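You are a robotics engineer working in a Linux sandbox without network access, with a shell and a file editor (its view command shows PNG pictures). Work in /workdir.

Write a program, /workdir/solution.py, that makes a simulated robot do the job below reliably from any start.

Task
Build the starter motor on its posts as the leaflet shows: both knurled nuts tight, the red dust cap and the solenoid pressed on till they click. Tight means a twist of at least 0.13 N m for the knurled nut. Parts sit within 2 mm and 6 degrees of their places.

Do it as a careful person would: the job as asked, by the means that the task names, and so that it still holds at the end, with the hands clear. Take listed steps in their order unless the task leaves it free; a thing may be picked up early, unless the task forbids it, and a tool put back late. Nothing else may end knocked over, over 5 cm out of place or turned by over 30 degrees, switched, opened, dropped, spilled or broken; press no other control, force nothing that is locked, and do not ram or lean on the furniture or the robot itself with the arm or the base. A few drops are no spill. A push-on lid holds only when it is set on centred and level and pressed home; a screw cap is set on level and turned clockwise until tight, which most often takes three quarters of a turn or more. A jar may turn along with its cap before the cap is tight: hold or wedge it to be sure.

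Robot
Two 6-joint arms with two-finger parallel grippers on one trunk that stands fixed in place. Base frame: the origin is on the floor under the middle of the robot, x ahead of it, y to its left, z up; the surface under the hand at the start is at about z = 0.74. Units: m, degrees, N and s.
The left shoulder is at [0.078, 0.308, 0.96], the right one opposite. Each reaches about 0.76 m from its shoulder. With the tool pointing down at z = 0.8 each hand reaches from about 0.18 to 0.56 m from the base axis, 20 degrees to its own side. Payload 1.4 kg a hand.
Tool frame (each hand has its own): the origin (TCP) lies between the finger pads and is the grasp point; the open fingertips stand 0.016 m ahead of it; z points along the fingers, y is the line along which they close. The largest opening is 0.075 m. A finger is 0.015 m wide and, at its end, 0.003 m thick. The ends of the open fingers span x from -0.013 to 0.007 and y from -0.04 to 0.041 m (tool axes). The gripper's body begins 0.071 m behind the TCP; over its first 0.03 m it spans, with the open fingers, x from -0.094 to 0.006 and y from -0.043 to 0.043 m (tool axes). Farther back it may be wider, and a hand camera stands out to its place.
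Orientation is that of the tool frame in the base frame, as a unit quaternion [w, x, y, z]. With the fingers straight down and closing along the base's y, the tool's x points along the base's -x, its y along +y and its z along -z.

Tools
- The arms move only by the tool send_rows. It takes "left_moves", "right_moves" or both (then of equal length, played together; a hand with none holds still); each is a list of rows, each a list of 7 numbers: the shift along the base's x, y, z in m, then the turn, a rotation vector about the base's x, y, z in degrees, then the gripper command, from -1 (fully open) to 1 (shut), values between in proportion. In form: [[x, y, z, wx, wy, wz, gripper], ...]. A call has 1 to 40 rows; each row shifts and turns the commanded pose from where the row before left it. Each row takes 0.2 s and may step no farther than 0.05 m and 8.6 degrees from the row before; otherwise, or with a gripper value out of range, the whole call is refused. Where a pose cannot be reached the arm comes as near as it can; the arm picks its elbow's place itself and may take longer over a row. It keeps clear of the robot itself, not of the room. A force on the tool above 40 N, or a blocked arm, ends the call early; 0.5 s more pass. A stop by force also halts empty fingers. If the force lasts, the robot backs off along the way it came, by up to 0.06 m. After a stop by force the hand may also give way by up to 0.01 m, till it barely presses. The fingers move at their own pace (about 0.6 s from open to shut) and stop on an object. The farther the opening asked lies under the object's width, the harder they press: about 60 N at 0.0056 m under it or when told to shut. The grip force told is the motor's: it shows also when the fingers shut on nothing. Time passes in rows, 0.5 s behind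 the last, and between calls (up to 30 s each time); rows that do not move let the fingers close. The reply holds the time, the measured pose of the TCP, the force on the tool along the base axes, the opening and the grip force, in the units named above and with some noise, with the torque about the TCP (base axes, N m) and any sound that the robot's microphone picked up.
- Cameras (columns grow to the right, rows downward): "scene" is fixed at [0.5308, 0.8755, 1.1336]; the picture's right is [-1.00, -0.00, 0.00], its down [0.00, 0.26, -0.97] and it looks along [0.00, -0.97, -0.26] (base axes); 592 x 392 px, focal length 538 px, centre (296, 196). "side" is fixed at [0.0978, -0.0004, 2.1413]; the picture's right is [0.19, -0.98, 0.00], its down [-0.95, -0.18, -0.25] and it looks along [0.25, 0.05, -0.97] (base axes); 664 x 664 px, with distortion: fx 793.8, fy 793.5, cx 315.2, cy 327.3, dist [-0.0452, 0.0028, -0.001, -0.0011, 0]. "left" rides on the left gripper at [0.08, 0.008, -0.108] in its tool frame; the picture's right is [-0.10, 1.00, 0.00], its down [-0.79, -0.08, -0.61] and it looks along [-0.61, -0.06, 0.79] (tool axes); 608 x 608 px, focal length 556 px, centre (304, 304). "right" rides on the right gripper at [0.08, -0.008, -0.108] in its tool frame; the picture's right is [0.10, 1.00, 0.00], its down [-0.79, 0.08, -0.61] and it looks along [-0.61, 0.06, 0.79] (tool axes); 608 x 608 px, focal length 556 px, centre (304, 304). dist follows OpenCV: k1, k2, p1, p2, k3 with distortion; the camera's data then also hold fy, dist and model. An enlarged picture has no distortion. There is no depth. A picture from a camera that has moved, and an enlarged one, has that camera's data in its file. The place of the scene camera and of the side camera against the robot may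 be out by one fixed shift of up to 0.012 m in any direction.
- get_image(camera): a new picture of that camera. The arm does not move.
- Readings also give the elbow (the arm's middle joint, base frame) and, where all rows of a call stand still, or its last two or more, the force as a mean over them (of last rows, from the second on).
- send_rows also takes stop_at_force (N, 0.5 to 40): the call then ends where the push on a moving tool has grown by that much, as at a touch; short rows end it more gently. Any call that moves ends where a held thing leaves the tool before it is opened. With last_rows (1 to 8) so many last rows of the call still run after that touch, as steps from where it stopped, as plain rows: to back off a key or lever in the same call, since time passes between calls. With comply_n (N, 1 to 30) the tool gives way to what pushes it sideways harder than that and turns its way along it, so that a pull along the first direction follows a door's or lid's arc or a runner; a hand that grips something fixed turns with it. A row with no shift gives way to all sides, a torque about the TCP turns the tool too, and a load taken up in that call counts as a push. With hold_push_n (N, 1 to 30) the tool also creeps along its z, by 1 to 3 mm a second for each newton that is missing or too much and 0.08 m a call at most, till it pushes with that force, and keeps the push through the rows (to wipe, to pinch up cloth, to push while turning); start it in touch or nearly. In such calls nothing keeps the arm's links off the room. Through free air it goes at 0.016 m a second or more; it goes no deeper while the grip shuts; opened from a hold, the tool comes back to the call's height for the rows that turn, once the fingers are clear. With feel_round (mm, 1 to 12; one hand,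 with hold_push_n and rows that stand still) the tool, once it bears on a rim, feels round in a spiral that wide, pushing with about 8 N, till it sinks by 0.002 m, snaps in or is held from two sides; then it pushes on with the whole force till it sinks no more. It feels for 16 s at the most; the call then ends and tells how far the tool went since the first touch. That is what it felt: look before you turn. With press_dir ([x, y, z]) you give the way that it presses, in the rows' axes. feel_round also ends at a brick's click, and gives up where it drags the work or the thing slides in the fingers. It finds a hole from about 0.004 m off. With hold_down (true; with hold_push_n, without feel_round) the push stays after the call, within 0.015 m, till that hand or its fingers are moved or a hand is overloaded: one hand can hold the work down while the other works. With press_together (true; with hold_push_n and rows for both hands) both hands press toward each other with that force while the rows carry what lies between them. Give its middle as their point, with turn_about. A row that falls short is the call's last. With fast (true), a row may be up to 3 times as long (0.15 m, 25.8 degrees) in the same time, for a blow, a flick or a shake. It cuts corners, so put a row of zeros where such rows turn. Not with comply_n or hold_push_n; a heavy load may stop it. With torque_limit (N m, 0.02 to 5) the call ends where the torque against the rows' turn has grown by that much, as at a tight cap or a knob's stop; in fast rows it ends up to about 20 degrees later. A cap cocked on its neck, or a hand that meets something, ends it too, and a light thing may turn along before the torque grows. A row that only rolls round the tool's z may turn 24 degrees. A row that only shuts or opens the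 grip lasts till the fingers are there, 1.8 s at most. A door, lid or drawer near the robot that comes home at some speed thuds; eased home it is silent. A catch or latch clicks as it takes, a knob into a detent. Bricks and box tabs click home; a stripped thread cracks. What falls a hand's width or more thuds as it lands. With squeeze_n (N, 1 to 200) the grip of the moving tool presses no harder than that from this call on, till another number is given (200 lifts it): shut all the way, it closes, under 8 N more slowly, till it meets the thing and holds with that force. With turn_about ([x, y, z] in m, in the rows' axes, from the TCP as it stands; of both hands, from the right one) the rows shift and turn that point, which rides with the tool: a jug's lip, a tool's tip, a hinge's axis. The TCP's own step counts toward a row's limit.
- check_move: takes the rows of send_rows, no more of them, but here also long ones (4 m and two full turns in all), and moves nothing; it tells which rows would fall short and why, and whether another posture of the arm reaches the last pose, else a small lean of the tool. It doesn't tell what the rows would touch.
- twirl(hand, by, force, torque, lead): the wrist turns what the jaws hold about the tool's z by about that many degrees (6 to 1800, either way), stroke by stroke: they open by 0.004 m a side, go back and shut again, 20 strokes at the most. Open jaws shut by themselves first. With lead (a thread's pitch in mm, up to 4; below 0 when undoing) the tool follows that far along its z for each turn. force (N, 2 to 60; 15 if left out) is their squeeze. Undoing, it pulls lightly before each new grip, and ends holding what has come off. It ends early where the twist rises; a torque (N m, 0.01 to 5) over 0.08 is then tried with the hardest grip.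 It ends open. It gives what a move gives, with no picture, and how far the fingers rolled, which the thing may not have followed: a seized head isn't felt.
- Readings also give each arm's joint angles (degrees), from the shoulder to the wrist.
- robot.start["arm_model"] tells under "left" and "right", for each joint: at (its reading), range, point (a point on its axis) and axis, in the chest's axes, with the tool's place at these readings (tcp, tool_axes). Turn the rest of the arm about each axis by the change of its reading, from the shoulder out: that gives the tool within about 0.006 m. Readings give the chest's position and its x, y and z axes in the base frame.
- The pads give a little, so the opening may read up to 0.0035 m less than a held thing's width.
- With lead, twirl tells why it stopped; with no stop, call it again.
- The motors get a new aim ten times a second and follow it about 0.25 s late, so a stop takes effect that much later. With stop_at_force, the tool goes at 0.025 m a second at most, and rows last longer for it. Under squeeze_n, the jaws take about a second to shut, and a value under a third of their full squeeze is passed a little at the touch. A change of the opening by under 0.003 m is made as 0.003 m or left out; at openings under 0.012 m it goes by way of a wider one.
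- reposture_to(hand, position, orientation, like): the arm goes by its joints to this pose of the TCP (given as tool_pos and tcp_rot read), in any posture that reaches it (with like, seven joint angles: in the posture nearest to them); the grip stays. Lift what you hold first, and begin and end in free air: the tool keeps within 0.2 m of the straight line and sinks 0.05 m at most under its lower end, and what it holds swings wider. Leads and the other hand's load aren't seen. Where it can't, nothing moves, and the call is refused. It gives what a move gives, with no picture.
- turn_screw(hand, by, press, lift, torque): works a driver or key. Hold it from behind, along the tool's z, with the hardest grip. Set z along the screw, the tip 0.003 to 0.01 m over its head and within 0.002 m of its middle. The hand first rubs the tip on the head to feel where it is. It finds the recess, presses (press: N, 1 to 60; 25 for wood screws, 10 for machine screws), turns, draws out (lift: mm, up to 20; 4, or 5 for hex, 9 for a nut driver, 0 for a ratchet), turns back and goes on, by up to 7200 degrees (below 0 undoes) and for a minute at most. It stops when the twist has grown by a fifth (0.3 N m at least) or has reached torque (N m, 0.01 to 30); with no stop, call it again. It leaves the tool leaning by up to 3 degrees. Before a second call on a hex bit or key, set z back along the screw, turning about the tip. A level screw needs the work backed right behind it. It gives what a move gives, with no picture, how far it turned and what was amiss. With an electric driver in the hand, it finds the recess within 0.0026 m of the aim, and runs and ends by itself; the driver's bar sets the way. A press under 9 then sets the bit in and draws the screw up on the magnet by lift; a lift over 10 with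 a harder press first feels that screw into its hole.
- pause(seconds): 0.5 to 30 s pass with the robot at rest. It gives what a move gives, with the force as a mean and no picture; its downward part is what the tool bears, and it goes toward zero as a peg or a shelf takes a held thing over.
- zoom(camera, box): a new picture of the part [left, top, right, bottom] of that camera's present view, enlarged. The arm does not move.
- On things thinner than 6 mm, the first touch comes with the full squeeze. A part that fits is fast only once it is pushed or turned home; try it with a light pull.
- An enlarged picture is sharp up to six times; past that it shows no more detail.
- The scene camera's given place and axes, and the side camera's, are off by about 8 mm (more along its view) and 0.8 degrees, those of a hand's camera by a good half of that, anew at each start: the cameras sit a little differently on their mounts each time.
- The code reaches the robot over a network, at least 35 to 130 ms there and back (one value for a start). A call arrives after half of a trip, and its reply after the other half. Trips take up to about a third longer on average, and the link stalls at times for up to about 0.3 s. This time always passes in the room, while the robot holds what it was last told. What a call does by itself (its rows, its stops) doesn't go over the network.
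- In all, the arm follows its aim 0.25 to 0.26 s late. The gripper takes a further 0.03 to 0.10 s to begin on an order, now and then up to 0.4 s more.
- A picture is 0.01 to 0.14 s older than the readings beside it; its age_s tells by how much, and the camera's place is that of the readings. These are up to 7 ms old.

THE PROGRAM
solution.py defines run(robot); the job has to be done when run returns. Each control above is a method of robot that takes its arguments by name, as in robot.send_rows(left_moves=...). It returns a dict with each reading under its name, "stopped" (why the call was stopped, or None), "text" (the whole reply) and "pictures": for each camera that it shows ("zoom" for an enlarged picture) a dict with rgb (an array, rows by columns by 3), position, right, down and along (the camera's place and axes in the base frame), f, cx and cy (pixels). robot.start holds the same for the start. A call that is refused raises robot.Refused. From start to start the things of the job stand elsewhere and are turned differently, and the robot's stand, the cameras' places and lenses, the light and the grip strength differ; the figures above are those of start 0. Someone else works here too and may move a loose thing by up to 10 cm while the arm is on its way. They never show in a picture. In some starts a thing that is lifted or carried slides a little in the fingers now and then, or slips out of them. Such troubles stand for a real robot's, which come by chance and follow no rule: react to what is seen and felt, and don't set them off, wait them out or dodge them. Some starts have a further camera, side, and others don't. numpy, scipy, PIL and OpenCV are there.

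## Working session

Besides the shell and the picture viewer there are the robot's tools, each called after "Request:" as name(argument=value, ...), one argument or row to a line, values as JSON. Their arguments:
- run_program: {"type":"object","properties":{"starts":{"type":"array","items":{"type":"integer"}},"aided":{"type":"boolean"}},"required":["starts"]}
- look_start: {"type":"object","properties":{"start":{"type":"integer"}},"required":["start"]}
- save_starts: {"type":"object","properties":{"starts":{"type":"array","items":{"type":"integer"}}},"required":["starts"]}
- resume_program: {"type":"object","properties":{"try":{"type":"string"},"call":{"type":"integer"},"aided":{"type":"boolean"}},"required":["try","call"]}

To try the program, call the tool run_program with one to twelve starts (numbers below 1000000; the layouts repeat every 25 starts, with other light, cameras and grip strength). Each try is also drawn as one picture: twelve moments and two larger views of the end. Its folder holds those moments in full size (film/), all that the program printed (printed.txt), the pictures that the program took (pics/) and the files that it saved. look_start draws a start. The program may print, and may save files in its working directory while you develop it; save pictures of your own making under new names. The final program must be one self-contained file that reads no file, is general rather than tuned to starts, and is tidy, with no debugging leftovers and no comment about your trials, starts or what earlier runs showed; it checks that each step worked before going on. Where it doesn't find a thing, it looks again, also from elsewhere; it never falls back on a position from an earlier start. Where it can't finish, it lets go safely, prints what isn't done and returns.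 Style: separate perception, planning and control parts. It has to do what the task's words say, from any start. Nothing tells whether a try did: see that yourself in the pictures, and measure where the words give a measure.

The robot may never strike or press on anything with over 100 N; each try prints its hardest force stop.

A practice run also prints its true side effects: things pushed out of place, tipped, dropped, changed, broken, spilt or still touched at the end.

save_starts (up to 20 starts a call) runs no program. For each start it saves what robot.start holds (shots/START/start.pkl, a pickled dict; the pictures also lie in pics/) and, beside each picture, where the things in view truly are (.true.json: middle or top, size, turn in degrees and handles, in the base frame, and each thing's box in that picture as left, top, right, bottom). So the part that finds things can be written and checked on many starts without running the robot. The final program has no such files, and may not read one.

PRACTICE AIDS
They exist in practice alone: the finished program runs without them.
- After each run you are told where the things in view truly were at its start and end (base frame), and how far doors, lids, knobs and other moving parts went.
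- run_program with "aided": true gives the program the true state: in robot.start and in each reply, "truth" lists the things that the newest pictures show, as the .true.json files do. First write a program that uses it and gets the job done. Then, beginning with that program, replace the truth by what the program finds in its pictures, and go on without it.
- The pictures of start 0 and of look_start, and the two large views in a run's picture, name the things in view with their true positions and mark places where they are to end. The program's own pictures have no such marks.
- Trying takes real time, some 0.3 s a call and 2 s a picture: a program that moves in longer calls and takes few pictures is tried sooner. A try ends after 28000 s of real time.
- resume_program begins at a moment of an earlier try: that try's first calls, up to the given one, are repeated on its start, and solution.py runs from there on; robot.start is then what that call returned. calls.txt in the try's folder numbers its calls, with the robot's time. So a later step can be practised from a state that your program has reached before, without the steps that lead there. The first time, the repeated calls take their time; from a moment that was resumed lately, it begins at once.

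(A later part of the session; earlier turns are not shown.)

```bash
cd /workdir; cat src/i_routes.py
```

```text
from h_grasps import *

REGRIP_COST = 2.5
PATH_MARGIN, ARM_MARGIN = 22 * MM, 22 * MM
STROKE_STEP, NUT_OPENING, NUT_GRIP_LOW, NUT_HEADROOM = 5, 30 * MM, 164 * MM, 35 * MM


def resting_pose(kind, spot, tilt, azimuth):
    """A part on a spot of the ground, its axis tilted toward a heading."""
    R = turn(EZ, azimuth) @ turn(EY, tilt)
    T = pose(R, spot - R @ kind.shape.middle)
    return shifted(T, EZ * (spot[2] - apply(T, kind.shape.skin)[:, 2].min()))


def come_to_rest(world, kind, T):
    """The pose that a part takes when it is let go on the board."""
    middle, axis = apply(T, kind.shape.middle), T[:3, 2]
    tilt = min((0, kind.lying_tilt, 180), key=lambda tilt: abs(tilt - angle_between(axis, EZ)))
    T = turned_about(T, aligning(axis, turn(EZ, yaw_of(axis)) @ turn(EY, tilt)[:, 2]), middle)
    return shifted(T, EZ * (world.board_top - apply(T, kind.shape.skin)[:, 2].min()))


def staging_spots(world, thing):
    """Free spots on the board to set a part down on: one near each shoulder and one between them."""
    cells = np.stack(np.meshgrid(np.arange(-0.15, 0.15, 0.015), np.arange(-0.27, 0.28, 0.015)), -1).reshape(-1, 2)
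    spots = np.c_[world.board + cells @ world.bench[:2, :2].T, np.full(len(cells), world.board_top)]
    size = thing.kind.shape.radius
    spots = spots[world.on_board(spots, -size - 8 * MM)]
    room = np.full(len(spots), 0.09)
    for shape, T in world.bodies(without=thing):
        centres = apply(T, shape.patches()[0][:, 0])
        room = np.minimum(room, np.linalg.norm(spots[:, None, :2] - centres[:, :2], axis=2).min(1) - size - 6 * MM)
    spots, room = spots[room > 10 * MM], room[room > 10 * MM]
    reaches = [np.linalg.norm(spots[:, :2] - SHOULDER[:2] * [1, SIDE[hand]], axis=1) for hand in HANDS]
    wants = [np.abs(reaches[0] - 0.3), np.abs(reaches[1] - 0.3), np.maximum(*reaches)]
    return [spots[k] for k in {int(np.argmin(want - 1.5 * room)) for want in wants if len(spots)}]


def staging_poses(world, thing, lying):
    """Poses to set a part down in, each with the pose in which it comes to rest. A squat part may be let go aslant."""
    kind, poses = thing.kind, []
    for spot in staging_spots(world, thing):
        if kind.stands:
            poses += [[resting_pose(kind, spot, 0, a)] * 2 for a in range(0, kind.period or 1, 30)]
        if kind.lying_tilt and lying:
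            poses += [[resting_pose(kind, spot, kind.lying_tilt, a)] * 2 for a in range(0, 360, 45)]
        if kind in (PLANET, NUT, CAP) and lying:
            poses += [[resting_pose(kind, spot, tilt, a) for tilt in (30, 0)] for a in range(0, 360, 45)]
    return poses


# A carry in one grip, from a source to a target. It leads on from the site where the part then rests.
Leg = namedtuple("Leg", "source target end")


def best_route(legs, starts, goals):
    """The first transfer of the cheapest chain of legs from one of some sites to one of some others, and its cost."""
    costs, settled = {leg: transfer_costs(leg.source, leg.target).min() for leg in legs}, {}
    while True:
        routes, live = {start: (0.0, []) for start in starts}, [leg for leg in legs if np.isfinite(costs[leg])]
        for leg in live * 4:
            so_far, route = routes.get(leg.source, (np.inf, None))
            if so_far + REGRIP_COST + costs[leg] < routes.get(leg.end, (np.inf,))[0]:
                routes[leg.end] = so_far + REGRIP_COST + costs[leg], route + [leg]
        cost, route = min((routes[goal] for goal in goals if goal in routes), key=lambda found: found[0], default=(np.inf, None))
        if route is None or all(leg in settled for leg in route):
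            return route and settled[route[0]], cost
        leg = next(leg for leg in route if leg not in settled)
        settled[leg] = best_transfer(leg.source, leg.target)
        costs[leg] = settled[leg].cost if settled[leg] else np.inf
        for other in live:
            if other not in settled and {other.source, other.target} & {leg.source, leg.target}:
                costs[other] = transfer_costs(other.source, other.target).min()


def legs_from(source, targets):
    """Legs from a source to some pairs of a site and the site that it leads on from, with the source's own grips."""
    return [Leg(source, site if site.grips is source.grips else Site(site.setting, site.T, site.step, source.grips), end)
            for site, end in targets if site is not source]


def next_transfer(here, step, direct=True):
    """The next move of a part toward its seat, straight there or to a spot where it can be gripped better, and the
    cost of the whole route."""
    setting, held = here.setting, isinstance(here, InHand)
    world, thing = setting.world, setting.thing
    there = Site(setting, world.seat(step), step)
    legs = legs_from(here, [(there, there)] * direct)
    transfer, cost = best_route(legs, [here], [there])
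    if cost < (5 if held else 3) * REGRIP_COST:
        return transfer, cost
    stages = []
    for T, rest in staging_poses(world, thing, held or here.T[2, 2] < 0.6 or not thing.kind.stands):
        site = Site(setting, T)
        stages.append((site, next((end for _, end in stages if np.allclose(end.T, rest)), site)))
    legs += legs_from(here, stages)
    for end in dict.fromkeys(end for _, end in stages):
        legs += legs_from(end, [(there, there)] + stages * bool(end.T[2, 2] < 0.9))
    transfer, cost = best_route(legs, [here], [there])
    grips = not held and (transfer is None or transfer.take.cost > 2.5) and spare_grips(here)
    if grips:
        anyhow = Site(setting, thing.T, grips=grips)
        transfer, cost = best_route(legs + legs_from(anyhow, [(there, there)] + stages), [here, anyhow], [there])
    return transfer, cost


def way_down(here):
    """The cheapest way to set a part down anywhere on the board."""
    setting = here.setting
    sites = [Site(setting, T, grips=here.grips) for T, rest in staging_poses(setting.world, setting.thing, True) if T is rest]
    return best_route([Leg(here, site, site) for site in sites], [here], sites)[0]


def joint_steps(hand, a, b, reach, degrees):
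    """Joint angles from a (left out) to b, in steps that move the tool by no more than reach and degrees."""
    count = 1
    while True:
        joints = np.linspace(a, b, count + 1)
        tools = [arm_chain(hand, q)[0] for q in joints]
        worst = max(max(d / reach, angle / degrees) for d, angle in map(gap, tools, tools[1:]))
        if worst <= 1:
            return joints[1:], tools[1:]
        count = max(count + 1, int(count * worst))


class Traveller:
    """An arm as the path planner sees it: its opening, what it holds, and the balls that cover the other arm."""

    def __init__(self, world, hand, width, load, other):
        self.world, self.hand, self.width, self.load, self.other = world, hand, width, load, other
        self.obstacles = Obstacles(world.bodies() + [(MOUNT, np.eye(4))])

    def room(self, tools):
        room = np.minimum(self.obstacles.clearance(tools, self.width, self.width, self.load, PATH_MARGIN),
                          ground_clearance(self.world, tools, self.width))
        room = np.minimum(room, trunk_gap(self.hand, tools) + 10 * MM)
        if self.load:
            points = transformed(tools @ self.load[1], self.load[0].skin[::15])
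            room = np.minimum(room, (points[..., 2] - self.world.ground(points, 10 * MM)).min(1))
        return room

    def arm_gap(self, q):
        balls = arm_balls(self.hand, q)
        if self.load:
            middle = apply(arm_chain(self.hand, q)[0] @ self.load[1], self.load[0].middle)
            balls = np.vstack([balls[0], middle]), np.r_[balls[1], self.load[0].radius]
        return ball_gap(balls, self.other)

    def margin_of(self, corners):
        """The share of the wanted distance that a path keeps; less is wanted toward ends that are tight themselves."""
        steps = [joint_steps(self.hand, a, b, 0.018, 6) for a, b in zip(corners, corners[1:])]
        joints = np.vstack([corners[:1]] + [joints for joints, _ in steps])
        tools = np.array([arm_chain(self.hand, corners[0])[0]] + [tool for _, tools in steps for tool in tools])
        way = np.r_[0, np.cumsum(np.linalg.norm(np.diff(tools[:, :3, 3], axis=0), axis=1))]

        def kept(values, margin):
            eased = np.minimum(values[0] + 0.15 * way, values[-1] + 0.15 * (way[-1] - way)) - 3 * MM
            return np.where(values < eased, values / margin, 1).min()

        share = kept(self.room(tools), PATH_MARGIN)
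        return min(share, kept(np.array([self.arm_gap(q) for q in joints]), ARM_MARGIN)) if share > 0.3 else share

    def lifted(self, q, by):
        """The joints with the hand higher up: straight up where the arm reaches, else swung up from the shoulder."""
        above, margin = solve_joints(self.hand, raised(arm_chain(self.hand, q)[0], EZ * by))
        return above[0] if margin[0] > 4 else np.maximum(q - np.eye(6)[1] * by / (7 * MM), JOINT_LOW + 4)

    def path(self, start, goal):
        """Corners of a clear path in the joints, without the start, and the pace for it; None if none is found."""
        heights = (0, 0.04, 0.08, 0.13, 0.19, 0.26)
        options = []
        for up, down, swing in itertools.product(heights, heights, (0, 15, 35)):
            corners = [start] + [self.lifted(start, up)] * (up > 0) + [self.lifted(goal, down)] * (down > 0) + [goal]
            if swing:
                k = 1 + (up > 0)
                middle = (corners[k - 1] + corners[k]) / 2 + np.array([0, -1, 0.4, 0, 0, 0]) * swing
                corners.insert(k, np.clip(middle, JOINT_LOW + 4, JOINT_HIGH - 4))
            options.append(np.array(corners))
        options.sort(key=lambda corners: np.abs(np.diff(corners, axis=0) * [1, 1.3, 1, 0.7, 0.7, 0.7]).max(1).sum())
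        best, most = None, 0.35
        for corners in options:
            share = self.margin_of(corners)
            if share > 0.99:
                return corners[1:], 1.0
            if share > most + 0.05:
                best, most = (corners[1:], 0.5), share
        return best


def stroke_options(obstacles, axis, hand, tilt):
    """Tool poses all round a nut's axis, counterclockwise and twice over, and their costs for a hand."""
    R = leaning_tool(0, tilt)
    tool = pose(R, -R @ [-1.5, 0, 12] * MM)
    tool = raised(tool, EZ * (NUT_GRIP_LOW - apply(tool, gripper_points(np.array([18 * MM]))[0])[:, 2].min()))
    tools = raised(spins(np.arange(0, 720, STROKE_STEP)) @ tool, axis)
    costs = reach_cost(hand, tools)
    usable = costs < 2.5
    usable[usable] = obstacles.clearance(tools[usable], 18 * MM, NUT_OPENING, enough=3 * MM) > 1.5 * MM
    usable[1:] &= np.abs(np.diff(solve_joints(hand, tools)[0], axis=0)).max(1) < 4 * STROKE_STEP
    return tools, np.where(usable, costs, np.inf)


def best_stroke(world, axis, nut):
    """The hand and the clockwise tool poses of the best stroke round a nut's axis, and the pose to come in at."""
    options, obstacles = [], Obstacles(world.bodies(without=nut))
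    for hand, tilt in itertools.product(HANDS, (0, 10, 20, 30, 40)):
        tools, costs = stroke_options(obstacles, axis, hand, tilt)
        headroom = np.minimum(solve_joints(hand, raised(tools, EZ * NUT_HEADROOM))[1], 15)
        for first in np.flatnonzero(np.isfinite(costs[:len(costs) // 2])):
            count = np.r_[np.isfinite(costs[first:first + 220 // STROKE_STEP + 1]), False].argmin()
            rows = np.arange(first, first + count)[::-1]
            if count * STROKE_STEP > 40 and headroom[rows].max() > 5:
                options.append((count * STROKE_STEP - 1.2 * tilt - 30 * costs[rows].mean(), hand, tools[rows], headroom[rows].argmax()))
    return max(options, key=lambda option: option[0])[1:] if options else None


def looking_tools(mount, distances):
    """Tool poses that put the origin in the free part of the hand camera's picture, and the lines of sight."""
    sight = mount[:3, :3] @ unit([0, -0.22, 1])
    tools, lines = [], []
    for elevation, azimuth in itertools.product((20, 30, 40, 50, 60, 70, 80), range(-180, 180, 15)):
        line = heading(azimuth) * math.cos(math.radians(elevation)) - EZ * math.sin(math.radians(elevation))
        R = frame_from(line, -heading(azimuth)) @ frame_from(sight, EX).T
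        for roll, distance in itertools.product(range(-100, 101, 20), distances):
            rolled = turn(line, roll) @ R
            tools.append(pose(rolled, -line * distance - rolled @ mount[:3, 3]))
            lines.append(line * distance)
    return np.array(tools), np.array(lines)


def best_viewpoint(traveller, choices, points, occluders, preference, start):
    """Joints from which a hand's camera sees some points well. preference gives a cost to each line of sight."""
    tools, lines = choices
    target = points.mean(0)
    tools = raised(tools, target)
    joints = solve_joints(traveller.hand, tools)[0]
    costs = reach_cost(traveller.hand, tools) + preference(lines) + np.abs(joints - start).max(1) / 250
    best, best_cost = None, np.inf
    order = np.argsort(costs)[:np.isfinite(costs).sum()]
    for batch in np.array_split(order, len(order) // 40 + 1):
        if not len(batch) or costs[batch[0]] > best_cost:
            break
        for k in batch[traveller.room(tools[batch]) >= PATH_MARGIN]:
            if costs[k] < best_cost and traveller.arm_gap(joints[k]) > ARM_MARGIN + 10 * MM:
                cost = costs[k] + 3 * hidden(target - lines[k], points, occluders).mean()
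                if cost < best_cost:
                    best, best_cost = joints[k], cost
    return best
```

```bash
cd /workdir; cat src/h_grasps.py
```

```text
from g_world import *

SPIN_STEP = 15
TYPICAL_SQUEEZE_COST = 0.3


def leaning_tool(azimuth, tilt):
    """Tool axes with the fingers leaning from straight down toward a heading, closing level."""
    z = heading(azimuth) * math.sin(math.radians(tilt)) - EZ * math.cos(math.radians(tilt))
    y = heading(azimuth + 90)
    return np.column_stack([cross(y, z), y, z])


def spins(turns):
    poses = np.tile(np.eye(4), (len(turns), 1, 1))
    poses[:, :3, :3] = Rotation.from_euler("z", np.reshape(turns, (-1, 1)), degrees=True).as_matrix()
    return poses


def symmetries(kind):
    """The motions that leave a part looking the same."""
    turns = spins(np.arange(0, 360, kind.period or SPIN_STEP))
    return np.concatenate([turns, end_for_end(kind) @ turns]) if kind.flips else turns


def end_for_end(kind):
    return pose(turn(EX, 180), EZ * kind.height)


# An aim of the tool at a hold is a row of: its turn about the part's axis, its tilt, a point of its pads (mm from their
# middle, and from their tips), and the height on the part (mm) that this point is put at.
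def usual_aims(kind, hold):
    span = hold.z1 - hold.z0
    heights = np.arange(hold.z0 - 4, hold.z1 + 6, 1.5) if span < 15 else np.linspace(hold.z0 + 4, hold.z1 - 4, 6)
    turns = [a for a in hold.turns or range(0, 360, SPIN_STEP) if a < (kind.period or 1)]
    aims = list(itertools.product(turns, range(-130, 141, 10), [0], [5] + [13] * (span > 11), heights))
    if kind is PLANET:
        aims += itertools.product([0], range(-45, -9, 5), [-4.8], [0], [hold.z1 - 2.5])
    return np.array(aims, float)


def random_aims(hold, seed, count=20000):
    rng = np.random.default_rng(seed)
    turns = rng.choice(hold.turns, count) if hold.turns else rng.uniform(0, 360, count)
    return np.c_[turns, rng.uniform((-180, -4, 0.3, hold.z0 - 2), (180, 4, 9, hold.z1 + 2), (count, 4))]


def aimed_tools(hold, aims):
    """The poses of the tool, in the part's frame, for some aims at a hold."""
    turns, tilt, aside, depth, height = aims.T
    tools = np.tile(np.eye(4), (len(aims), 1, 1))
    tools[:, :3, :3] = Rotation.from_euler("y", 180 - tilt[:, None], degrees=True).as_matrix()
    tools[:, :3, 3] = (np.r_[hold.at, 0] + np.outer(height, EZ) - tools[:, :3, 0] * aside[:, None]
                       - tools[:, :3, 2] * (16 - depth[:, None])) * MM
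    return spins(turns) @ tools


def pad_contact(hold, aims):
    """Length (mm) and middle height of the line along which the pads touch a hold, allowing for a small miss."""
    _, tilt, aside, depth, height = aims.T[..., None]
    heights, lengths = np.arange(hold.z0 + 0.25, hold.z1, 0.5), []
    sin, cos = np.sin(np.radians(tilt)), np.cos(np.radians(tilt))
    for miss in (-1.5, 1.5, 0):
        x, z = aside - miss * cos - (heights - height) * sin, 16 - depth + miss * sin - (heights - height) * cos
        front, back = (np.interp(z, FINGER_SECTIONS[::-1, 0], FINGER_SECTIONS[::-1, k]) for k in (1, 2))
        touching = (np.abs(z) < 16) & (x < front) & (x > np.maximum(back, -12))
        lengths.append(0.5 * touching.sum(1))
    return np.min(lengths, 0), touching @ heights / np.maximum(touching.sum(1), 1)


# A way to hold a part: the tool's pose in the part's frame, its cost, the width and the height at which the pads bear,
# the tool's tilt, and whether only the corners of the fingers hold.
Grip = namedtuple("Grip", "tool cost width contact tilt shallow")


def grips_at(kind, hold, aims):
    """Those of some aims at a hold that give a good grip."""
    length, height = pad_contact(hold, aims)
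    tools, width = aimed_tools(hold, aims), hold.width * MM
    good = length >= min(1.2 if kind is PLANET else 3.5 if kind.grams > 12 else 2.5, hold.z1 - hold.z0 - 0.8)
    if good.any():
        good[good] = Obstacles([(kind.shape, np.eye(4))]).clearance(tools[good], width + 2 * MM, width + 4 * MM, enough=MM) > 0.3 * MM
    _, tilt, _, depth, _ = aims.T
    cost = (1 + kind.grams / 140) * (2 / np.maximum(length, 1) - 0.08) + 0.15 * (depth < 10) + 0.4 * bool(hold.at[1] and not hold.turns)
    return [Grip(tools[k], cost[k], width, height[k] * MM, tilt[k], depth[k] == 0) for k in np.flatnonzero(good)]


class Grips:
    """Some grips on a kind of part, as arrays. Each makes a group with those that differ only by the part's symmetry."""

    def __init__(self, kind, grips):
        motions = symmetries(kind)
        self.listed, self.groups, self.group = grips, len(grips), np.repeat(np.arange(len(grips)), len(motions))
        tools, self.cost, self.width, self.contact, self.tilt, self.shallow = (np.array(column)[self.group] for column in zip(*grips))
        self.tools = np.tile(motions, (len(grips), 1, 1)) @ tools


@functools.lru_cache(2)
def grips_of(kind):
    return Grips(kind, [grip for hold in kind.holds for grip in grips_at(kind, hold, usual_aims(kind, hold))])


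class Load(Thing):
    """A part in a hand: its pose in the tool frame, and the grip that it was taken with."""

    def __init__(self, kind, T, grip):
        super().__init__(kind, T)
        self.grip, self.width = grip, grip.width

    def grips(self):
        """The grip as it is now."""
        return Grips(self.kind, [self.grip._replace(tool=inv(self.T), cost=0.0)])


def raised(tools, by):
    tools = np.array(tools)
    tools[..., :3, 3] += by
    return tools


def raised_along(tool, shifts):
    return raised(np.tile(tool, (len(shifts), 1, 1)), shifts)


def comes_from_above(tools):
    return (np.abs(tools[:, 2, 1]) < 0.55) & (tools[:, 2, 2] < 0.2)


def reach_cost(hand, tools):
    """How awkward tool poses are for an arm; infinite where it can't take them."""
    q, margin = solve_joints(hand, tools)
    cost = 2.0 / np.maximum(margin, 1) + 0.3 * (np.abs(q[:, 4] - 90) / 60) ** 2 + 0.1 * (q[:, 5] / 100) ** 2
    cost += (np.maximum(55 - q[:, 2], 0) / 16) ** 2
    room = trunk_gap(hand, tools)
    return np.where((margin > 4.5) & (room > 3 * MM), cost + 0.5 * (room < 18 * MM), np.inf)


# How the hand comes to a part or leaves it: the grip used, how far above the pose the part is let go, the opening,
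# the straight way of the open hand into free air, and that of the hand with the part once it has lifted it free.
Access = namedtuple("Access", "cost index lift opening way carry")


def headroom(world, thing, T):
    """How far a part has to rise from a pose to come free of any holder, or of the motor, that it is in."""
    skin = apply(T, thing.kind.shape.skin)
    middle = apply(T, thing.kind.shape.middle)[:2]
    points = np.vstack([apply(at, shape.skin) for shape, at in [(HOLDERS, world.bench), *world.motor()]])
    around = np.linalg.norm(points[:, :2] - middle, axis=1) < min(thing.kind.shape.girth, np.linalg.norm(skin[:, :2] - middle, axis=1).max()) + MM
    return max(points[around, 2].max(initial=0) - skin[:, 2].min() + 5 * MM, 10 * MM)


class Setting:
    """A part, and all that is in the way of a hand that moves it."""

    def __init__(self, world, thing):
        self.world, self.thing, self.others = world, thing, Obstacles(world.bodies(without=thing) + [(MOUNT, np.eye(4))])


class Site:
    """A pose of a part, and what each grip costs there. The costs are guesses until they have been checked."""

    def __init__(self, setting, T, step=None, grips=None):
        self.setting, self.world, self.thing, self.others = setting, setting.world, setting.thing, setting.others
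        self.T, self.step, self.grips = T, step, grips or grips_of(self.thing.kind)
        self.headroom = (step.gates[0].height - step.seat[2] + 12) * MM if step else headroom(self.world, self.thing, T)
        self.lifts = np.unique(np.linspace(0, step.slide if step else 0, 8).round()) * MM
        if self.thing.kind is PLANET and step:
            self.lifts = self.lifts[-1:]
        self.checked, self.costs = {}, {hand: self.guess(hand) for hand in HANDS}

    def tools(self, rows):
        return self.T @ self.grips.tools[rows]

    def guess(self, hand):
        tools, kind = self.T @ self.grips.tools, self.thing.kind
        cost = np.full(len(tools), np.inf)
        least, most = self.step.tilts if self.step else ANY_TILT
        rows = np.flatnonzero(comes_from_above(tools) & (self.grips.tilt >= least) & (self.grips.tilt <= most))
        if self.step and kind is PLANET:
            rows = rows[self.grips.shallow[rows]]
        cost[rows] = reach_cost(hand, tools[rows]) * (1 + self.grips.shallow[rows])
        if not self.step:
            rows = np.flatnonzero(np.isfinite(cost) & self.grips.shallow)
            cost[rows[~self.can_touch_down(tools[rows])]] = np.inf
        rows = np.flatnonzero(np.isfinite(cost))
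        cost[rows] += 0.5 * reach_cost(hand, raised(tools[rows], EZ * self.headroom))
        above_ground = ground_clearance(self.world, tools[rows], self.grips.width[rows] + 10 * MM)
        cost[rows] += np.where(above_ground > 1.4 * MM, 2 * MM / np.maximum(above_ground, MM) - 0.05, np.inf)
        for side, failed in self.world.failed_tools:
            alike = (np.einsum("nij,ij->n", tools[:, :3, :3], failed[:3, :3]) > 2.8) & (np.linalg.norm(tools[:, :3, 3] - failed[:3, 3], axis=1) < 0.025)
            cost += 0.7 * alike * (side == hand)
        lever = np.abs(self.grips.contact - kind.height / 2) * math.hypot(*self.T[:2, 2])
        return cost + 1.5 * np.abs(tools[:, 2, 1]) + lever * kind.grams * 0.12 + TYPICAL_SQUEEZE_COST

    def can_touch_down(self, tools):
        """Whether the fingertips can be set on the ground round a part that lies flat, with nothing else touching."""
        world, middle = self.world, apply(self.T, self.thing.kind.shape.middle)
        level = world.ground(middle)
        if abs(self.T[2, 2]) < 0.99 or middle[2] - level > 8 * MM or not len(tools):
            return np.zeros(len(tools), bool)
        points = transformed(tools, gripper_points(np.full(len(tools), 30 * MM)))
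        sink = points[..., 2].min(1) - level
        heights = points[..., 2] - sink[:, None]
        free = (heights > world.ground(points, 7 * MM) - 0.1 * MM) & ((heights > level + MM) | (world.ground(points, -3 * MM) >= level))
        return free.all(1) & (self.others.clearance(raised(tools, -np.outer(sink, EZ)), 16 * MM, 30 * MM, enough=3 * MM) > 2 * MM)

    def best_of_groups(self, hand):
        return self.costs[hand].reshape(self.grips.groups, -1).min(1)

    def check(self, hand, group):
        """The best access with a grip of a group, or None where checking it has made it dearer."""
        rows = np.flatnonzero((self.grips.group == group) & np.isfinite(self.costs[hand]))
        rows = rows[np.argsort(self.costs[hand][rows])]
        if (hand, rows[0]) in self.checked:
            return self.checked[hand, rows[0]]
        rows = np.array([k for k in rows[:8] if (hand, k) not in self.checked])
        widths = self.grips.width[rows]
        least = 0.7 * MM if self.step else 2.5 * MM
        margins = (2.0, 4.0) if self.step else (5.0, 9.0)
        best = {}
        for lift, margin in itertools.product(self.lifts[::-1], margins):
            live = np.array([(lift, margin) == (self.lifts[-1], margins[0]) or k in best for k in rows])
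            openings = np.minimum(widths[live] + 2 * margin * MM, FULL_OPENING)
            room = self.others.clearance(raised(self.tools(rows[live]), EZ * lift), widths[live], openings, enough=8 * MM)
            for k, opening, space in zip(rows[live], openings, room):
                cost = least / max(space, 1e-4) * 1.5 + 1.2 * lift / max(self.lifts[-1], 15 * MM) + 0.1 * (margin == margins[0])
                if space > least and (k not in best or cost < best[k][0]):
                    best[k] = cost, lift, opening
        for k in rows:
            ways = self.ways_out(hand, k, *best[k][1:]) if k in best else None
            self.costs[hand][k] += np.inf if ways is None else best[k][0] - TYPICAL_SQUEEZE_COST
            self.checked[hand, k] = None if ways is None else Access(self.costs[hand][k], k, *best[k][1:], *ways)
        return None

    def ways_out(self, hand, index, lift, opening):
        """The ways into free air of the open hand and of the hand with the part, or None."""
        tool, width, shape = self.tools(index), self.grips.width[index], self.thing.kind.shape
        way = way_out(hand, raised(tool, EZ * lift), opening, [self.others, Obstacles([(shape, self.T)])])
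        rising = raised_along(tool, np.outer(np.linspace(lift, self.headroom, 6)[1:], EZ))
        if way is None or self.others.clearance(rising, width, width, enough=2 * MM).min() < 0.8 * MM:
            return None
        carry = way_out(hand, rising[-1], width, [self.others], (shape, inv(self.grips.tools[index])))
        return None if carry is None else (way, carry)


def way_out(hand, tool, opening, obstacles, load=None):
    """The shortest straight way that takes a hand into free air: up, back along its fingers, or aslant."""
    closing, back = tool[:3, 1], -tool[:3, 2]
    lengths = np.array([4, 10, 18, 28, 40, 55, 70, 85, 100, 120, 140, 160]) * MM
    aside = unit(cross(closing, EZ))
    for direction in [unit(EZ - closing[2] * closing), back, unit(back + EZ)] + [unit(EZ + k * aside) for k in (1, -1)]:
        tools = raised_along(tool, np.outer(lengths, direction))
        room = np.min([some.clearance(tools, opening, opening, load) for some in obstacles], 0)
        good = np.minimum.accumulate(room) > (2.5 if load else 0.7) * MM
        good &= np.minimum.accumulate(solve_joints(hand, tools)[1]) > 3
        good &= (np.minimum.accumulate(room[::-1])[::-1] > 11 * MM) & (lengths > 25 * MM)
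        if good.any():
            return direction * lengths[good.argmax()]
    return None


def spare_grips(site):
    """Grips for a loose part that is hard to get at: those of very many, drawn at random, that fit where it lies."""
    kind, fitting = site.thing.kind, []
    for hold, seed in itertools.product(kind.holds, range(8)):
        aims = random_aims(hold, seed)
        tools = site.T @ aimed_tools(hold, aims)
        rows = np.flatnonzero(comes_from_above(tools))
        rows = rows[np.isfinite(np.minimum(*(reach_cost(hand, tools[rows]) for hand in HANDS)))][:2000]
        rows = rows[ground_clearance(site.world, tools[rows], (hold.width + 10) * MM) > 1.4 * MM]
        if len(rows):
            rows = rows[site.others.clearance(tools[rows], hold.width * MM, (hold.width + 10) * MM, enough=3 * MM) > 2.5 * MM]
            fitting += grips_at(kind, hold, aims[rows[:40]]) if len(rows) else []
    return fitting and Grips(kind, fitting)


class InHand:
    """The start of a route for a part that a hand holds already."""

    def __init__(self, world, hand, load):
        self.setting, self.hand, self.grips = Setting(world, load), hand, load.grips()

    def best_of_groups(self, hand):
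        return np.array([0.0 if hand == self.hand else np.inf])

    def check(self, hand, group):
        return True


Transfer = namedtuple("Transfer", "cost hand source target take give")


def transfer_costs(source, target):
    style = source.grips.cost.reshape(source.grips.groups, -1)[:, 0]
    return np.array([style + source.best_of_groups(hand) + target.best_of_groups(hand) for hand in HANDS])


def best_transfer(source, target, at_most=np.inf):
    """The cheapest way to carry a part from one site to another in one grip."""
    while True:
        costs = transfer_costs(source, target)
        side, group = np.unravel_index(costs.argmin(), costs.shape)
        if not costs[side, group] < at_most:
            return None
        give = target.check(HANDS[side], group)
        take = give and source.check(HANDS[side], group)
        if take:
            return Transfer(costs[side, group], HANDS[side], source, target, take, give)
```

```bash
cd /workdir; cat src/p_job.py; cat src/n_handling.py; cat src/mm_scout.py
```

```text
from o_insertion import *

ATTEMPTS = 10
NUT_STEPS = [step for step in STEPS if step.kind is NUT]


class Job:
    """Builds the motor step by step, and tries again where something goes wrong."""

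    def __init__(self, robot):
        self.robot = robot
        self.calibration = Calibration(robot.start)
        self.world = World(self.calibration.bench())
        self.rig = Rig(robot, self.calibration)
        self.sight = Sight(robot, self.rig, self.calibration, self.world)
        self.mover = Mover(self.rig, self.calibration, self.world)
        self.scout = Scout(self)
        self.last_seen, self.nuts_tight = {}, False

    def holder(self):
        return next((hand for hand in HANDS if self.rig.arms[hand].load), None)

    def plan(self, step, direct):
        """The next move that takes a part of the step's kind toward its seat."""
        hand, world = self.holder(), self.world
        if hand:
            sources = [InHand(world, hand, self.rig.arms[hand].load)]
        else:
            things = [thing for thing in world.loose if thing.kind is step.kind]
            sources = [Site(Setting(world, thing), thing.T) for thing in [thing for thing in things if world.on_motor(thing)] or things]
        transfer, cost = min((next_transfer(source, step, direct) for source in sources), key=lambda plan: plan[1])
        if transfer is None:
            raise Stuck(f"there is no way to grip the {step.kind.name}")
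        note("==", kind=step.kind.name, hand=transfer.hand, cost=round(cost, 1), tilt=transfer.target.grips.tilt[transfer.give.index], lift=transfer.give.lift, direct=bool(transfer.target.step))
        return transfer

    def perform(self, skill):
        """Runs a skill. The pose of the hand at which one has failed is shunned from then on."""
        try:
            return skill.run()
        except Stuck:
            self.world.failed_tools.append((skill.hand, skill.planned))
            raise

    def look_at_seat(self, step):
        """Views of a step's seat from both hands, from places chosen for that."""
        seat, kind, views = self.world.seat(step), step.kind, []
        points = apply(seat, np.array([heading(a) * kind.shape.girth * 0.8 + EZ * kind.height for a in range(0, 360, 45)]))
        for hand in HANDS:
            def preference(lines):
                length = np.linalg.norm(lines, axis=1)
                return 4 * length + np.abs(lines[:, 2] / length + 0.7) + lines[:, 1] / length * SIDE[hand]

            self.mover.park(other(hand))
            if self.mover.look_from(hand, points, (0.2, 0.25, 0.31), preference, self.world.motor()):
                views += self.sight.motor_views([hand], points.mean(0))
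        return views

    def check_seat(self, step, views):
        """Books a part as built if the views show it on its seat, and as loose if they show it near there."""
        world, kind, seat = self.world, step.kind, self.world.seat(step)
        if kind is NUT:
            seat = shifted(seat, EZ * (NutInsertion.THREAD - step.seat[2]) * MM)
        for again in (False, True):
            views = self.look_at_seat(step) if again or not views else views
            fit = self.sight.measure_seated(kind, seat, views)
            seen = any(view.anchored for view in views) and fit.score > 0.45 and credit_for(kind, fit, views, world.motor()) > 0.25
            note("after", views, [(kind.shape, fit.seen_at), (world.motor_shape(), [world.bench] * 2)], fit=fit, moved=motion_between(seat, fit.T, seat[:3, 3]), anchors=np.array([v.anchor_score for v in views]), paint=round(painted(kind, fit, views, world.motor()), 2))
            if seen and is_seated(kind, fit.T, seat):
                world.built.append(Thing(kind, inv(world.bench) @ (fit.T if kind in LOOSELY_SEATED else seat)))
                return True
        if seen:
            world.loose.append(Thing(kind, fit.T))
        else:
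            self.last_seen[kind] = seat[:3, 3]
        return False

    def recover(self, trouble):
        """Takes both hands back into free air after a trouble."""
        note("TROUBLE", trouble=trouble)
        if isinstance(trouble, Lost):
            self.last_seen[trouble.kind] = trouble.where
        for hand, arm in self.rig.arms.items():
            try:
                if arm.grip > 0.99 and not arm.load:
                    self.rig.let_go(hand, arm.width + 10 * MM)
                self.mover.back_out(hand)
            except Stuck as further:
                self.recover(further)

    def is_missing(self, kind):
        known = self.world.built + self.world.loose + [arm.load for arm in self.rig.arms.values() if arm.load]
        return sum(thing.kind is kind for thing in known) < sum(step.kind is kind for step in STEPS)

    def find_again(self, step):
        """Looks for a lost part. Tells whether it has turned up on its seat."""
        where = self.last_seen.get(step.kind)
        if where is not None and np.linalg.norm((where - self.world.seat(step)[:3, 3])[:2]) < 0.03 and where[2] > self.world.seat(step)[2, 3] + MM:
            loose = len(self.world.loose)
            if self.check_seat(step, []):
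                return True
            if len(self.world.loose) > loose:
                return False
        self.scout.search(step.kind, where)
        return False

    def build(self, step):
        """Puts a part on its seat, by way of the board where it has to be gripped anew."""
        kind, world, failures = step.kind, self.world, 0
        world.failed_tools = []
        for _ in range(ATTEMPTS):
            try:
                if self.is_missing(kind) and self.find_again(step):
                    return
                transfer = self.plan(step, direct=failures < 2 or not self.holder())
                if not self.holder():
                    failures = 0
                    self.perform(Picking(self, transfer))
                if transfer.target.step is None:
                    self.perform(SettingDown(self, transfer))
                elif self.check_seat(step, self.perform(INSERTIONS.get(kind, Insertion)(self, transfer))):
                    return
            except Stuck as trouble:
                failures += 1
                self.recover(trouble)
        raise Stuck(f"the {kind.name} could not be put in its place")

    def tighten(self):
        """Runs both nuts down before either is pulled tight, so that the bracket stays level."""
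        far, near = zip(NUT_STEPS, [thing for thing in self.world.built if thing.kind is NUT])
        for (step, nut), tight in ((far, False), (near, True), (far, True)):
            for attempt in range(4):
                try:
                    Tightening(self, step, nut).run(tight)
                    break
                except Stuck as trouble:
                    self.recover(trouble)
            else:
                raise Stuck("a nut could not be tightened")
        self.nuts_tight = True

    def prepare(self):
        self.scout.calibrate(view_of(self.robot.start["pictures"]["scene"]))
        self.scout.survey([step.kind for step in STEPS])

    def assemble(self):
        for step in STEPS[len(self.world.built):]:
            self.build(step)
            if step is NUT_STEPS[-1]:
                self.tighten()

    def stand_clear(self):
        """Sets down whatever is still held, and parks both hands."""
        for _ in range(4):
            try:
                if hand := self.holder():
                    transfer = way_down(InHand(self.world, hand, self.rig.arms[hand].load))
                    if transfer:
                        self.perform(SettingDown(self, transfer))
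                for hand in HANDS:
                    self.mover.rise(hand)
                return
            except Stuck as trouble:
                self.recover(trouble)

    def left_to_do(self):
        return [f"fit the {step.kind.name}" for step in STEPS[len(self.world.built):]] + ["tighten the nuts"] * (not self.nuts_tight)


def run(robot):
    job = Job(robot)
    try:
        job.prepare()
        job.assemble()
    except Stuck as trouble:
        print(f"Stopped, since {trouble}. Not done: {', '.join(job.left_to_do())}.")
    else:
        print("The starter motor is built.")
    job.stand_clear()
from mm_scout import *


class Skill:
    """Something that one hand does in the course of a transfer."""

    def __init__(self, job, hand):
        self.rig, self.sight, self.mover, self.world = job.rig, job.sight, job.mover, job.world
        self.hand, self.arm = hand, job.rig.arms[hand]

    @property
    def tool(self):
        return self.rig.tool(self.hand)

    def release(self, opening, way):
        self.arm.exit = [self.tool[:3, 3] + way]
        self.rig.let_go(self.hand, opening)
        self.rig.go_straight(self.hand, raised(self.tool, way), 0.012)
        self.arm.exit = []


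class Picking(Skill):
    """Takes up a loose part."""

    def __init__(self, job, transfer):
        super().__init__(job, transfer.hand)
        self.site, self.take, self.thing = transfer.source, transfer.take, transfer.source.thing
        self.grip, self.planned = self.site.grips.tools[self.take.index], self.site.tools(self.take.index)

    @property
    def goal(self):
        return self.thing.T @ self.grip

    def locate(self):
        """Measures the part from where the hand's camera is."""
        thing, kind = self.thing, self.thing.kind
        view = self.sight.picture(self.hand, thing.middle, kind.shape.radius + 15 * MM)
        occluders = self.world.bodies(without=thing)
        fit = self.sight.measure_thing(thing, view, 10)
        turned = refined(kind, fit.T, [view], occluders, stiffness((2, 2, 0.7), (2, 2, 10)))
        if gap(turned.T, fit.T)[1] > 10 and support(kind, turned, [view], occluders) > 1.08 * support(kind, fit, [view], occluders):
            fit = turned
        note("locate", [view], [(kind.shape, fit.seen_at)], fit=fit, moved=motion_between(thing.T, fit.T, thing.middle), paint=round(painted(kind, fit, [view], occluders), 2))
        if fit.score < 0.4 or credit_for(kind, fit, [view], occluders) < 0.25:
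            self.world.loose.remove(thing)
            raise Lost(kind, thing.middle, "is not where it was")
        thing.T, self.arm.fix = fit.T, fit.T @ inv(fit.seen_at[0])

    def inspect(self):
        thing, skin = self.thing, self.thing.kind.shape.skin

        def preference(lines):
            length = np.linalg.norm(lines, axis=1)
            return 4 * length + np.abs(lines[:, 2] / length + 0.75)

        if not self.mover.look_from(self.hand, apply(thing.T, skin[::len(skin) // 20 + 1]), (0.18, 0.23, 0.3), preference,
                                    self.world.bodies(without=thing)):
            raise Stuck(f"the {thing.kind.name} can't be seen")
        self.locate()

    def approach(self):
        """Brings the open hand to the start of its way in, measuring the part from as near as it can."""
        hand, take = self.hand, self.take
        nearer = [raised(self.goal, unit(take.way) * d) for d in np.arange(min(np.linalg.norm(take.way), 0.05), 0.012, -0.005)]
        shares = [self.sight.would_show(hand, tool, take.opening, self.thing) for tool in nearer]
        self.mover.make_room(hand, [self.goal, raised(self.goal, take.way)])
        if max(shares) < 0.5:
            self.inspect()
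        self.mover.go_to(hand, raised(self.goal, take.way), take.opening)
        self.arm.exit = [self.tool[:3, 3]]
        if max(shares) >= 0.5:
            lookout = next(tool for tool, share in zip(nearer, shares) if share > max(shares) - 0.1)
            if gap(lookout, self.tool)[0] > 8 * MM:
                self.rig.go_straight(hand, lookout, 0.02, rest=1, free=True)
            self.locate()
        distance, angle = gap(self.goal, self.planned)
        if distance > 9 * MM or angle > 12:
            raise Stuck(f"the {self.thing.kind.name} lies otherwise than was planned for")

    def feel_ground(self):
        """Sets the open fingertips lightly on the ground round the part, to learn how high the hand truly is."""
        rig, hand, arm = self.rig, self.hand, self.arm
        spot = self.thing.middle - EZ * self.thing.kind.height / 2

        def over_ground(tool):
            return apply(tool, gripper_points(np.array([arm.width]))[0])[:, 2].min() - spot[2]

        sink = jacobian(hand, rig.joints(hand), spot)[2, 1]
        rig.go_straight(hand, raised(self.goal, -EZ * (over_ground(self.goal) + 3 * MM)), 0.006, rest=1)
        for _ in range(4):
            before = over_ground(self.tool)
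            rig.step_joints(hand, SHOULDER_JOINT * 3 * MM / -sink, rest=1)
            error = over_ground(self.tool)
            note("touch", before=before / MM, error=error / MM, strain=arm.strain)
            if before - error < 0.7 * MM and arm.strain[1] > 0.25:
                break
        line = spot - apply(self.tool, self.rig.calibration.mount(hand)[:3, 3])
        arm.fix = shifted(arm.fix, line / -line[2] * np.clip(error + 0.2 * MM, -3.5 * MM, 3.5 * MM))
        rig.go_straight(hand, self.goal, 0.006, rest=2, free=True)

    def run(self):
        rig, hand, arm, thing, take, grips = self.rig, self.hand, self.arm, self.thing, self.take, self.site.grips
        self.approach()
        rig.go_straight(hand, raised(self.goal, unit(take.way) * 4 * MM), 0.015, rest=2, free=True)
        if grips.shallow[take.index]:
            self.feel_ground()
        tolerances = (1.0, 1.0, 0.4, 3, 3, 4) if grips.shallow[take.index] else (1.3, 1.3, 1.0, 2, 2, 3)
        rig.settle(hand, self.goal, EZ * 13 * MM, tolerances, 7)
        note("at grip", miss=motion_between(self.tool, self.goal, self.goal[:3, 3]))
        rig.shut(hand, thing.kind.squeeze)
        note("shut", width=arm.width, miss=motion_between(self.tool, self.goal, self.goal[:3, 3]))
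        width = grips.width[take.index]
        if abs(arm.width - width + 1.2 * MM) > 3.5 * MM or arm.width < 0.4 * width:
            self.release(take.opening, take.way)
            raise Stuck(f"the grip has missed the {thing.kind.name}")
        held = inv(self.tool) @ thing.T
        arm.hold(Load(thing.kind, shifted(held, EY * (inv(self.grip) - held)[1, 3]), grips.listed[grips.group[take.index]]))
        self.world.loose.remove(thing)
        lifted = raised(self.tool, EZ * self.site.headroom)
        arm.exit = [lifted[:3, 3], lifted[:3, 3] + take.carry]
        rig.go_straight(hand, lifted, 0.008)
        rig.go_straight(hand, raised(lifted, take.carry), 0.015)
        arm.exit = []


class Placing(Skill):
    """Puts down what a hand holds."""

    def __init__(self, job, transfer):
        super().__init__(job, transfer.hand)
        self.site, self.give, self.load = transfer.target, transfer.give, self.arm.load
        self.planned = self.site.tools(self.give.index)
        if self.load.kind.flips and (self.planned @ self.load.T)[:3, 2] @ self.site.T[:3, 2] < 0:
            self.load.T = self.load.T @ end_for_end(self.load.kind)

    def tool_for(self, T):
        """The tool pose that has the part at a pose, turned about its axis as near as it can be to the plan."""
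        tools = T @ spins(np.arange(0, 360, self.load.kind.period or 2)) @ inv(self.load.T)
        return tools[np.einsum("nij,ij->n", tools[:, :3, :3], self.planned[:3, :3]).argmax()]


class SettingDown(Placing):
    """Sets a part down on the board, to be gripped anew."""

    def run(self):
        rig, hand, arm, give = self.rig, self.hand, self.arm, self.give
        goal = self.tool_for(self.site.T)
        above = raised(goal, EZ * self.site.headroom)
        self.mover.make_room(hand, [goal, raised(above, give.carry)])
        self.mover.go_to(hand, raised(above, give.carry))
        arm.exit = [above[:3, 3], self.tool[:3, 3]]
        rig.go_straight(hand, above, 0.012, rest=2, free=True)
        rig.settle(hand, above, self.load.middle, (4, 4, 3, 1.5, 1.5, 5), 2)
        rig.go_straight(hand, raised(goal, -EZ * 2 * MM), 0.004, rest=1)
        sink = jacobian(hand, rig.joints(hand), apply(goal, self.load.middle))[2, 1]
        for _ in range(5):
            before = self.tool[2, 3]
            rig.step_joints(hand, SHOULDER_JOINT * 3 * MM / -sink, rest=1)
            note("set", over=(self.tool[2, 3] - goal[2, 3]) / MM, strain=arm.strain)
            if before - self.tool[2, 3] < MM and arm.strain[1] > 0.25:
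                break
        self.world.loose.append(Thing(self.load.kind, come_to_rest(self.world, self.load.kind, self.tool @ self.load.T)))
        self.release(give.opening, give.way)
from m_mover import *

CEILING = Shape([box(-300, 450, -500, 500, 100, 130, "black")])


class Scout:
    """Looks over the table from above: to calibrate the arms, and to find parts."""

    def __init__(self, job):
        self.rig, self.sight, self.mover, self.world = job.rig, job.sight, job.mover, job.world
        self.calibration, self.views, self.hand, self.table = job.calibration, [], HANDS[1], None

    def look_at(self, point, radius=0.0, steep=0.85):
        """Adds a view of a point, enlarged to a radius if one is given, from a side from which none has seen it yet."""
        earlier = [unit(point - view.eye) for view in self.views if view.shows(view.project(point), 60)]

        def preference(lines):
            length = np.linalg.norm(lines, axis=1)
            lines = lines / length[:, None]
            repeats = sum(np.exp(-np.square(lines - line).sum(1) / 0.2) for line in earlier)
            return 3 * np.abs(lines[:, 2] + steep) + 8 * np.abs(length - 0.38) + repeats * (1.5 if radius else 0.4)

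        for hand in sorted(HANDS, key=lambda hand: -SIDE[hand] * point[1] - 0.05 * (hand == self.hand)):
            if self.go_and_look(hand, point, (0.34, 0.38, 0.42, 0.47), preference, radius):
                return

    def go_and_look(self, hand, point, distances, preference, radius=0.0):
        """Takes a picture of a point, keeping the hands above whatever may stand on the table unseen."""
        self.world.unseen = [(CEILING, self.world.bench)]
        try:
            self.mover.park(other(hand))
            if not self.mover.look_from(hand, point[None], distances, preference, self.world.motor()):
                return False
        finally:
            self.world.unseen = []
        self.hand = hand
        self.views.append(self.sight.picture(hand, point if radius else None, radius))
        return True

    def tour(self, area, count):
        """Adds views of an area, each of the stretch that has been seen the least. Yields them as they are taken."""
        xs, ys = np.meshgrid(*(np.arange(a, b, 0.02) for a, b in area.T), indexing="ij")
        cells = np.dstack([xs, ys, 0 * xs + self.world.board_top])
        tried = np.zeros(xs.shape)
        for _ in range(count):
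            seen = sum(coverage(view, cells, self.world.motor()) for view in self.views) + tried
            wants = cv2.GaussianBlur(0.35 ** seen, (0, 0), 4, borderType=cv2.BORDER_CONSTANT)
            point = cells.reshape(-1, 3)[(wants * (1 + 0.5 * (ys * SIDE[self.hand] > 0))).argmax()]
            tried += 0.5 * (np.linalg.norm(cells - point, axis=2) < 0.1)
            self.look_at(point)
            yield self.views[-1]

    def calibrate(self, scene):
        """Learns where the hands truly are against the bench, from views of the housing and the board."""
        sight, calibration = self.sight, self.calibration
        calibration.guess_bench(housing_from_afar(scene).T)
        self.world.bench = calibration.bench()
        for hand in HANDS:
            sight.learn_fingers(hand, sight.lenses[hand])
        for hand in HANDS:
            views, found = [], 0
            for azimuth, elevation in ((-10, 55), (-60, 70), (-35, 40), (10, 70), (-70, 50), (-30, 60)):
                wanted = 0.3 * (heading(azimuth * SIDE[hand]) * math.cos(math.radians(elevation)) - EZ * math.sin(math.radians(elevation)))
                if found < 3 and self.go_and_look(hand, apply(self.world.bench, [0, -0.015, 0.07]), (0.3, 0.34),
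                                                  lambda lines: np.linalg.norm(lines - wanted, axis=1) * 15):
                    views.append(self.views[-1])
                    sight.learn_fingers(hand, views[-1])
                    found += sight.learn_housing(views[-1])
                    self.world.bench = calibration.bench()
            if found < 2:
                raise Stuck("the housing can't be made out")
            sight.balances[hand] = balance_of(views)
            for view in views:
                view.balance = sight.balances[hand]
                sight.learn_board(view)

    def survey(self, kinds):
        """Looks over the whole table, calibrating on as it goes, and finds the leaflet and some kinds of parts."""
        world, sight = self.world, self.sight
        for view in self.tour(np.array([(0.15, -0.45), (world.board[0] + 0.3, 0.48)]), 12):
            sight.learn_housing(view)
            sight.learn_board(view)
            world.bench = self.calibration.bench()
        for view in self.views:
            sight.place(view)
        world.leaflet, self.table = find_leaflet(self.views, world), find_table(self.views, world)
        self.find(kinds, self.table)

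    def find(self, kinds, area):
        """Finds some kinds of parts in an area, with more views where they are missing or in doubt. Tells whether it did."""
        world, known = self.world, list(self.world.loose)
        for sure in (0.62, 0.48, 0):
            kinds = find_things(world, kinds, self.views, area)
            doubtful = [thing for thing in world.loose if thing not in known and sure and not is_certain(thing, sure, self.views, world)]
            note("found", missing=[kind.name for kind in kinds], doubtful=[(thing.kind.name, round(thing.score, 2)) for thing in doubtful])
            if kinds and sure:
                list(self.tour(area, 3))
            for thing in doubtful:
                for _ in range(2):
                    self.look_at(thing.middle, thing.kind.shape.radius + 30 * MM, 0.7)
                world.loose.remove(thing)
                kinds.append(thing.kind)
            known = list(world.loose)
        self.views = []
        return not kinds

    def search(self, kind, near):
        """Looks for a lost part: first near a point if one is given, then all over the table."""
        for hand in HANDS:
            self.mover.rise(hand)
        areas = [] if near is None else [(np.clip(near[:2] + [[-0.14], [0.14]], *self.table), 3)]
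        for area, count in areas + [(self.table, 10)]:
            list(self.tour(area, count))
            if self.find([kind], area):
                return
        raise Stuck(f"the {kind.name} can't be found")
```

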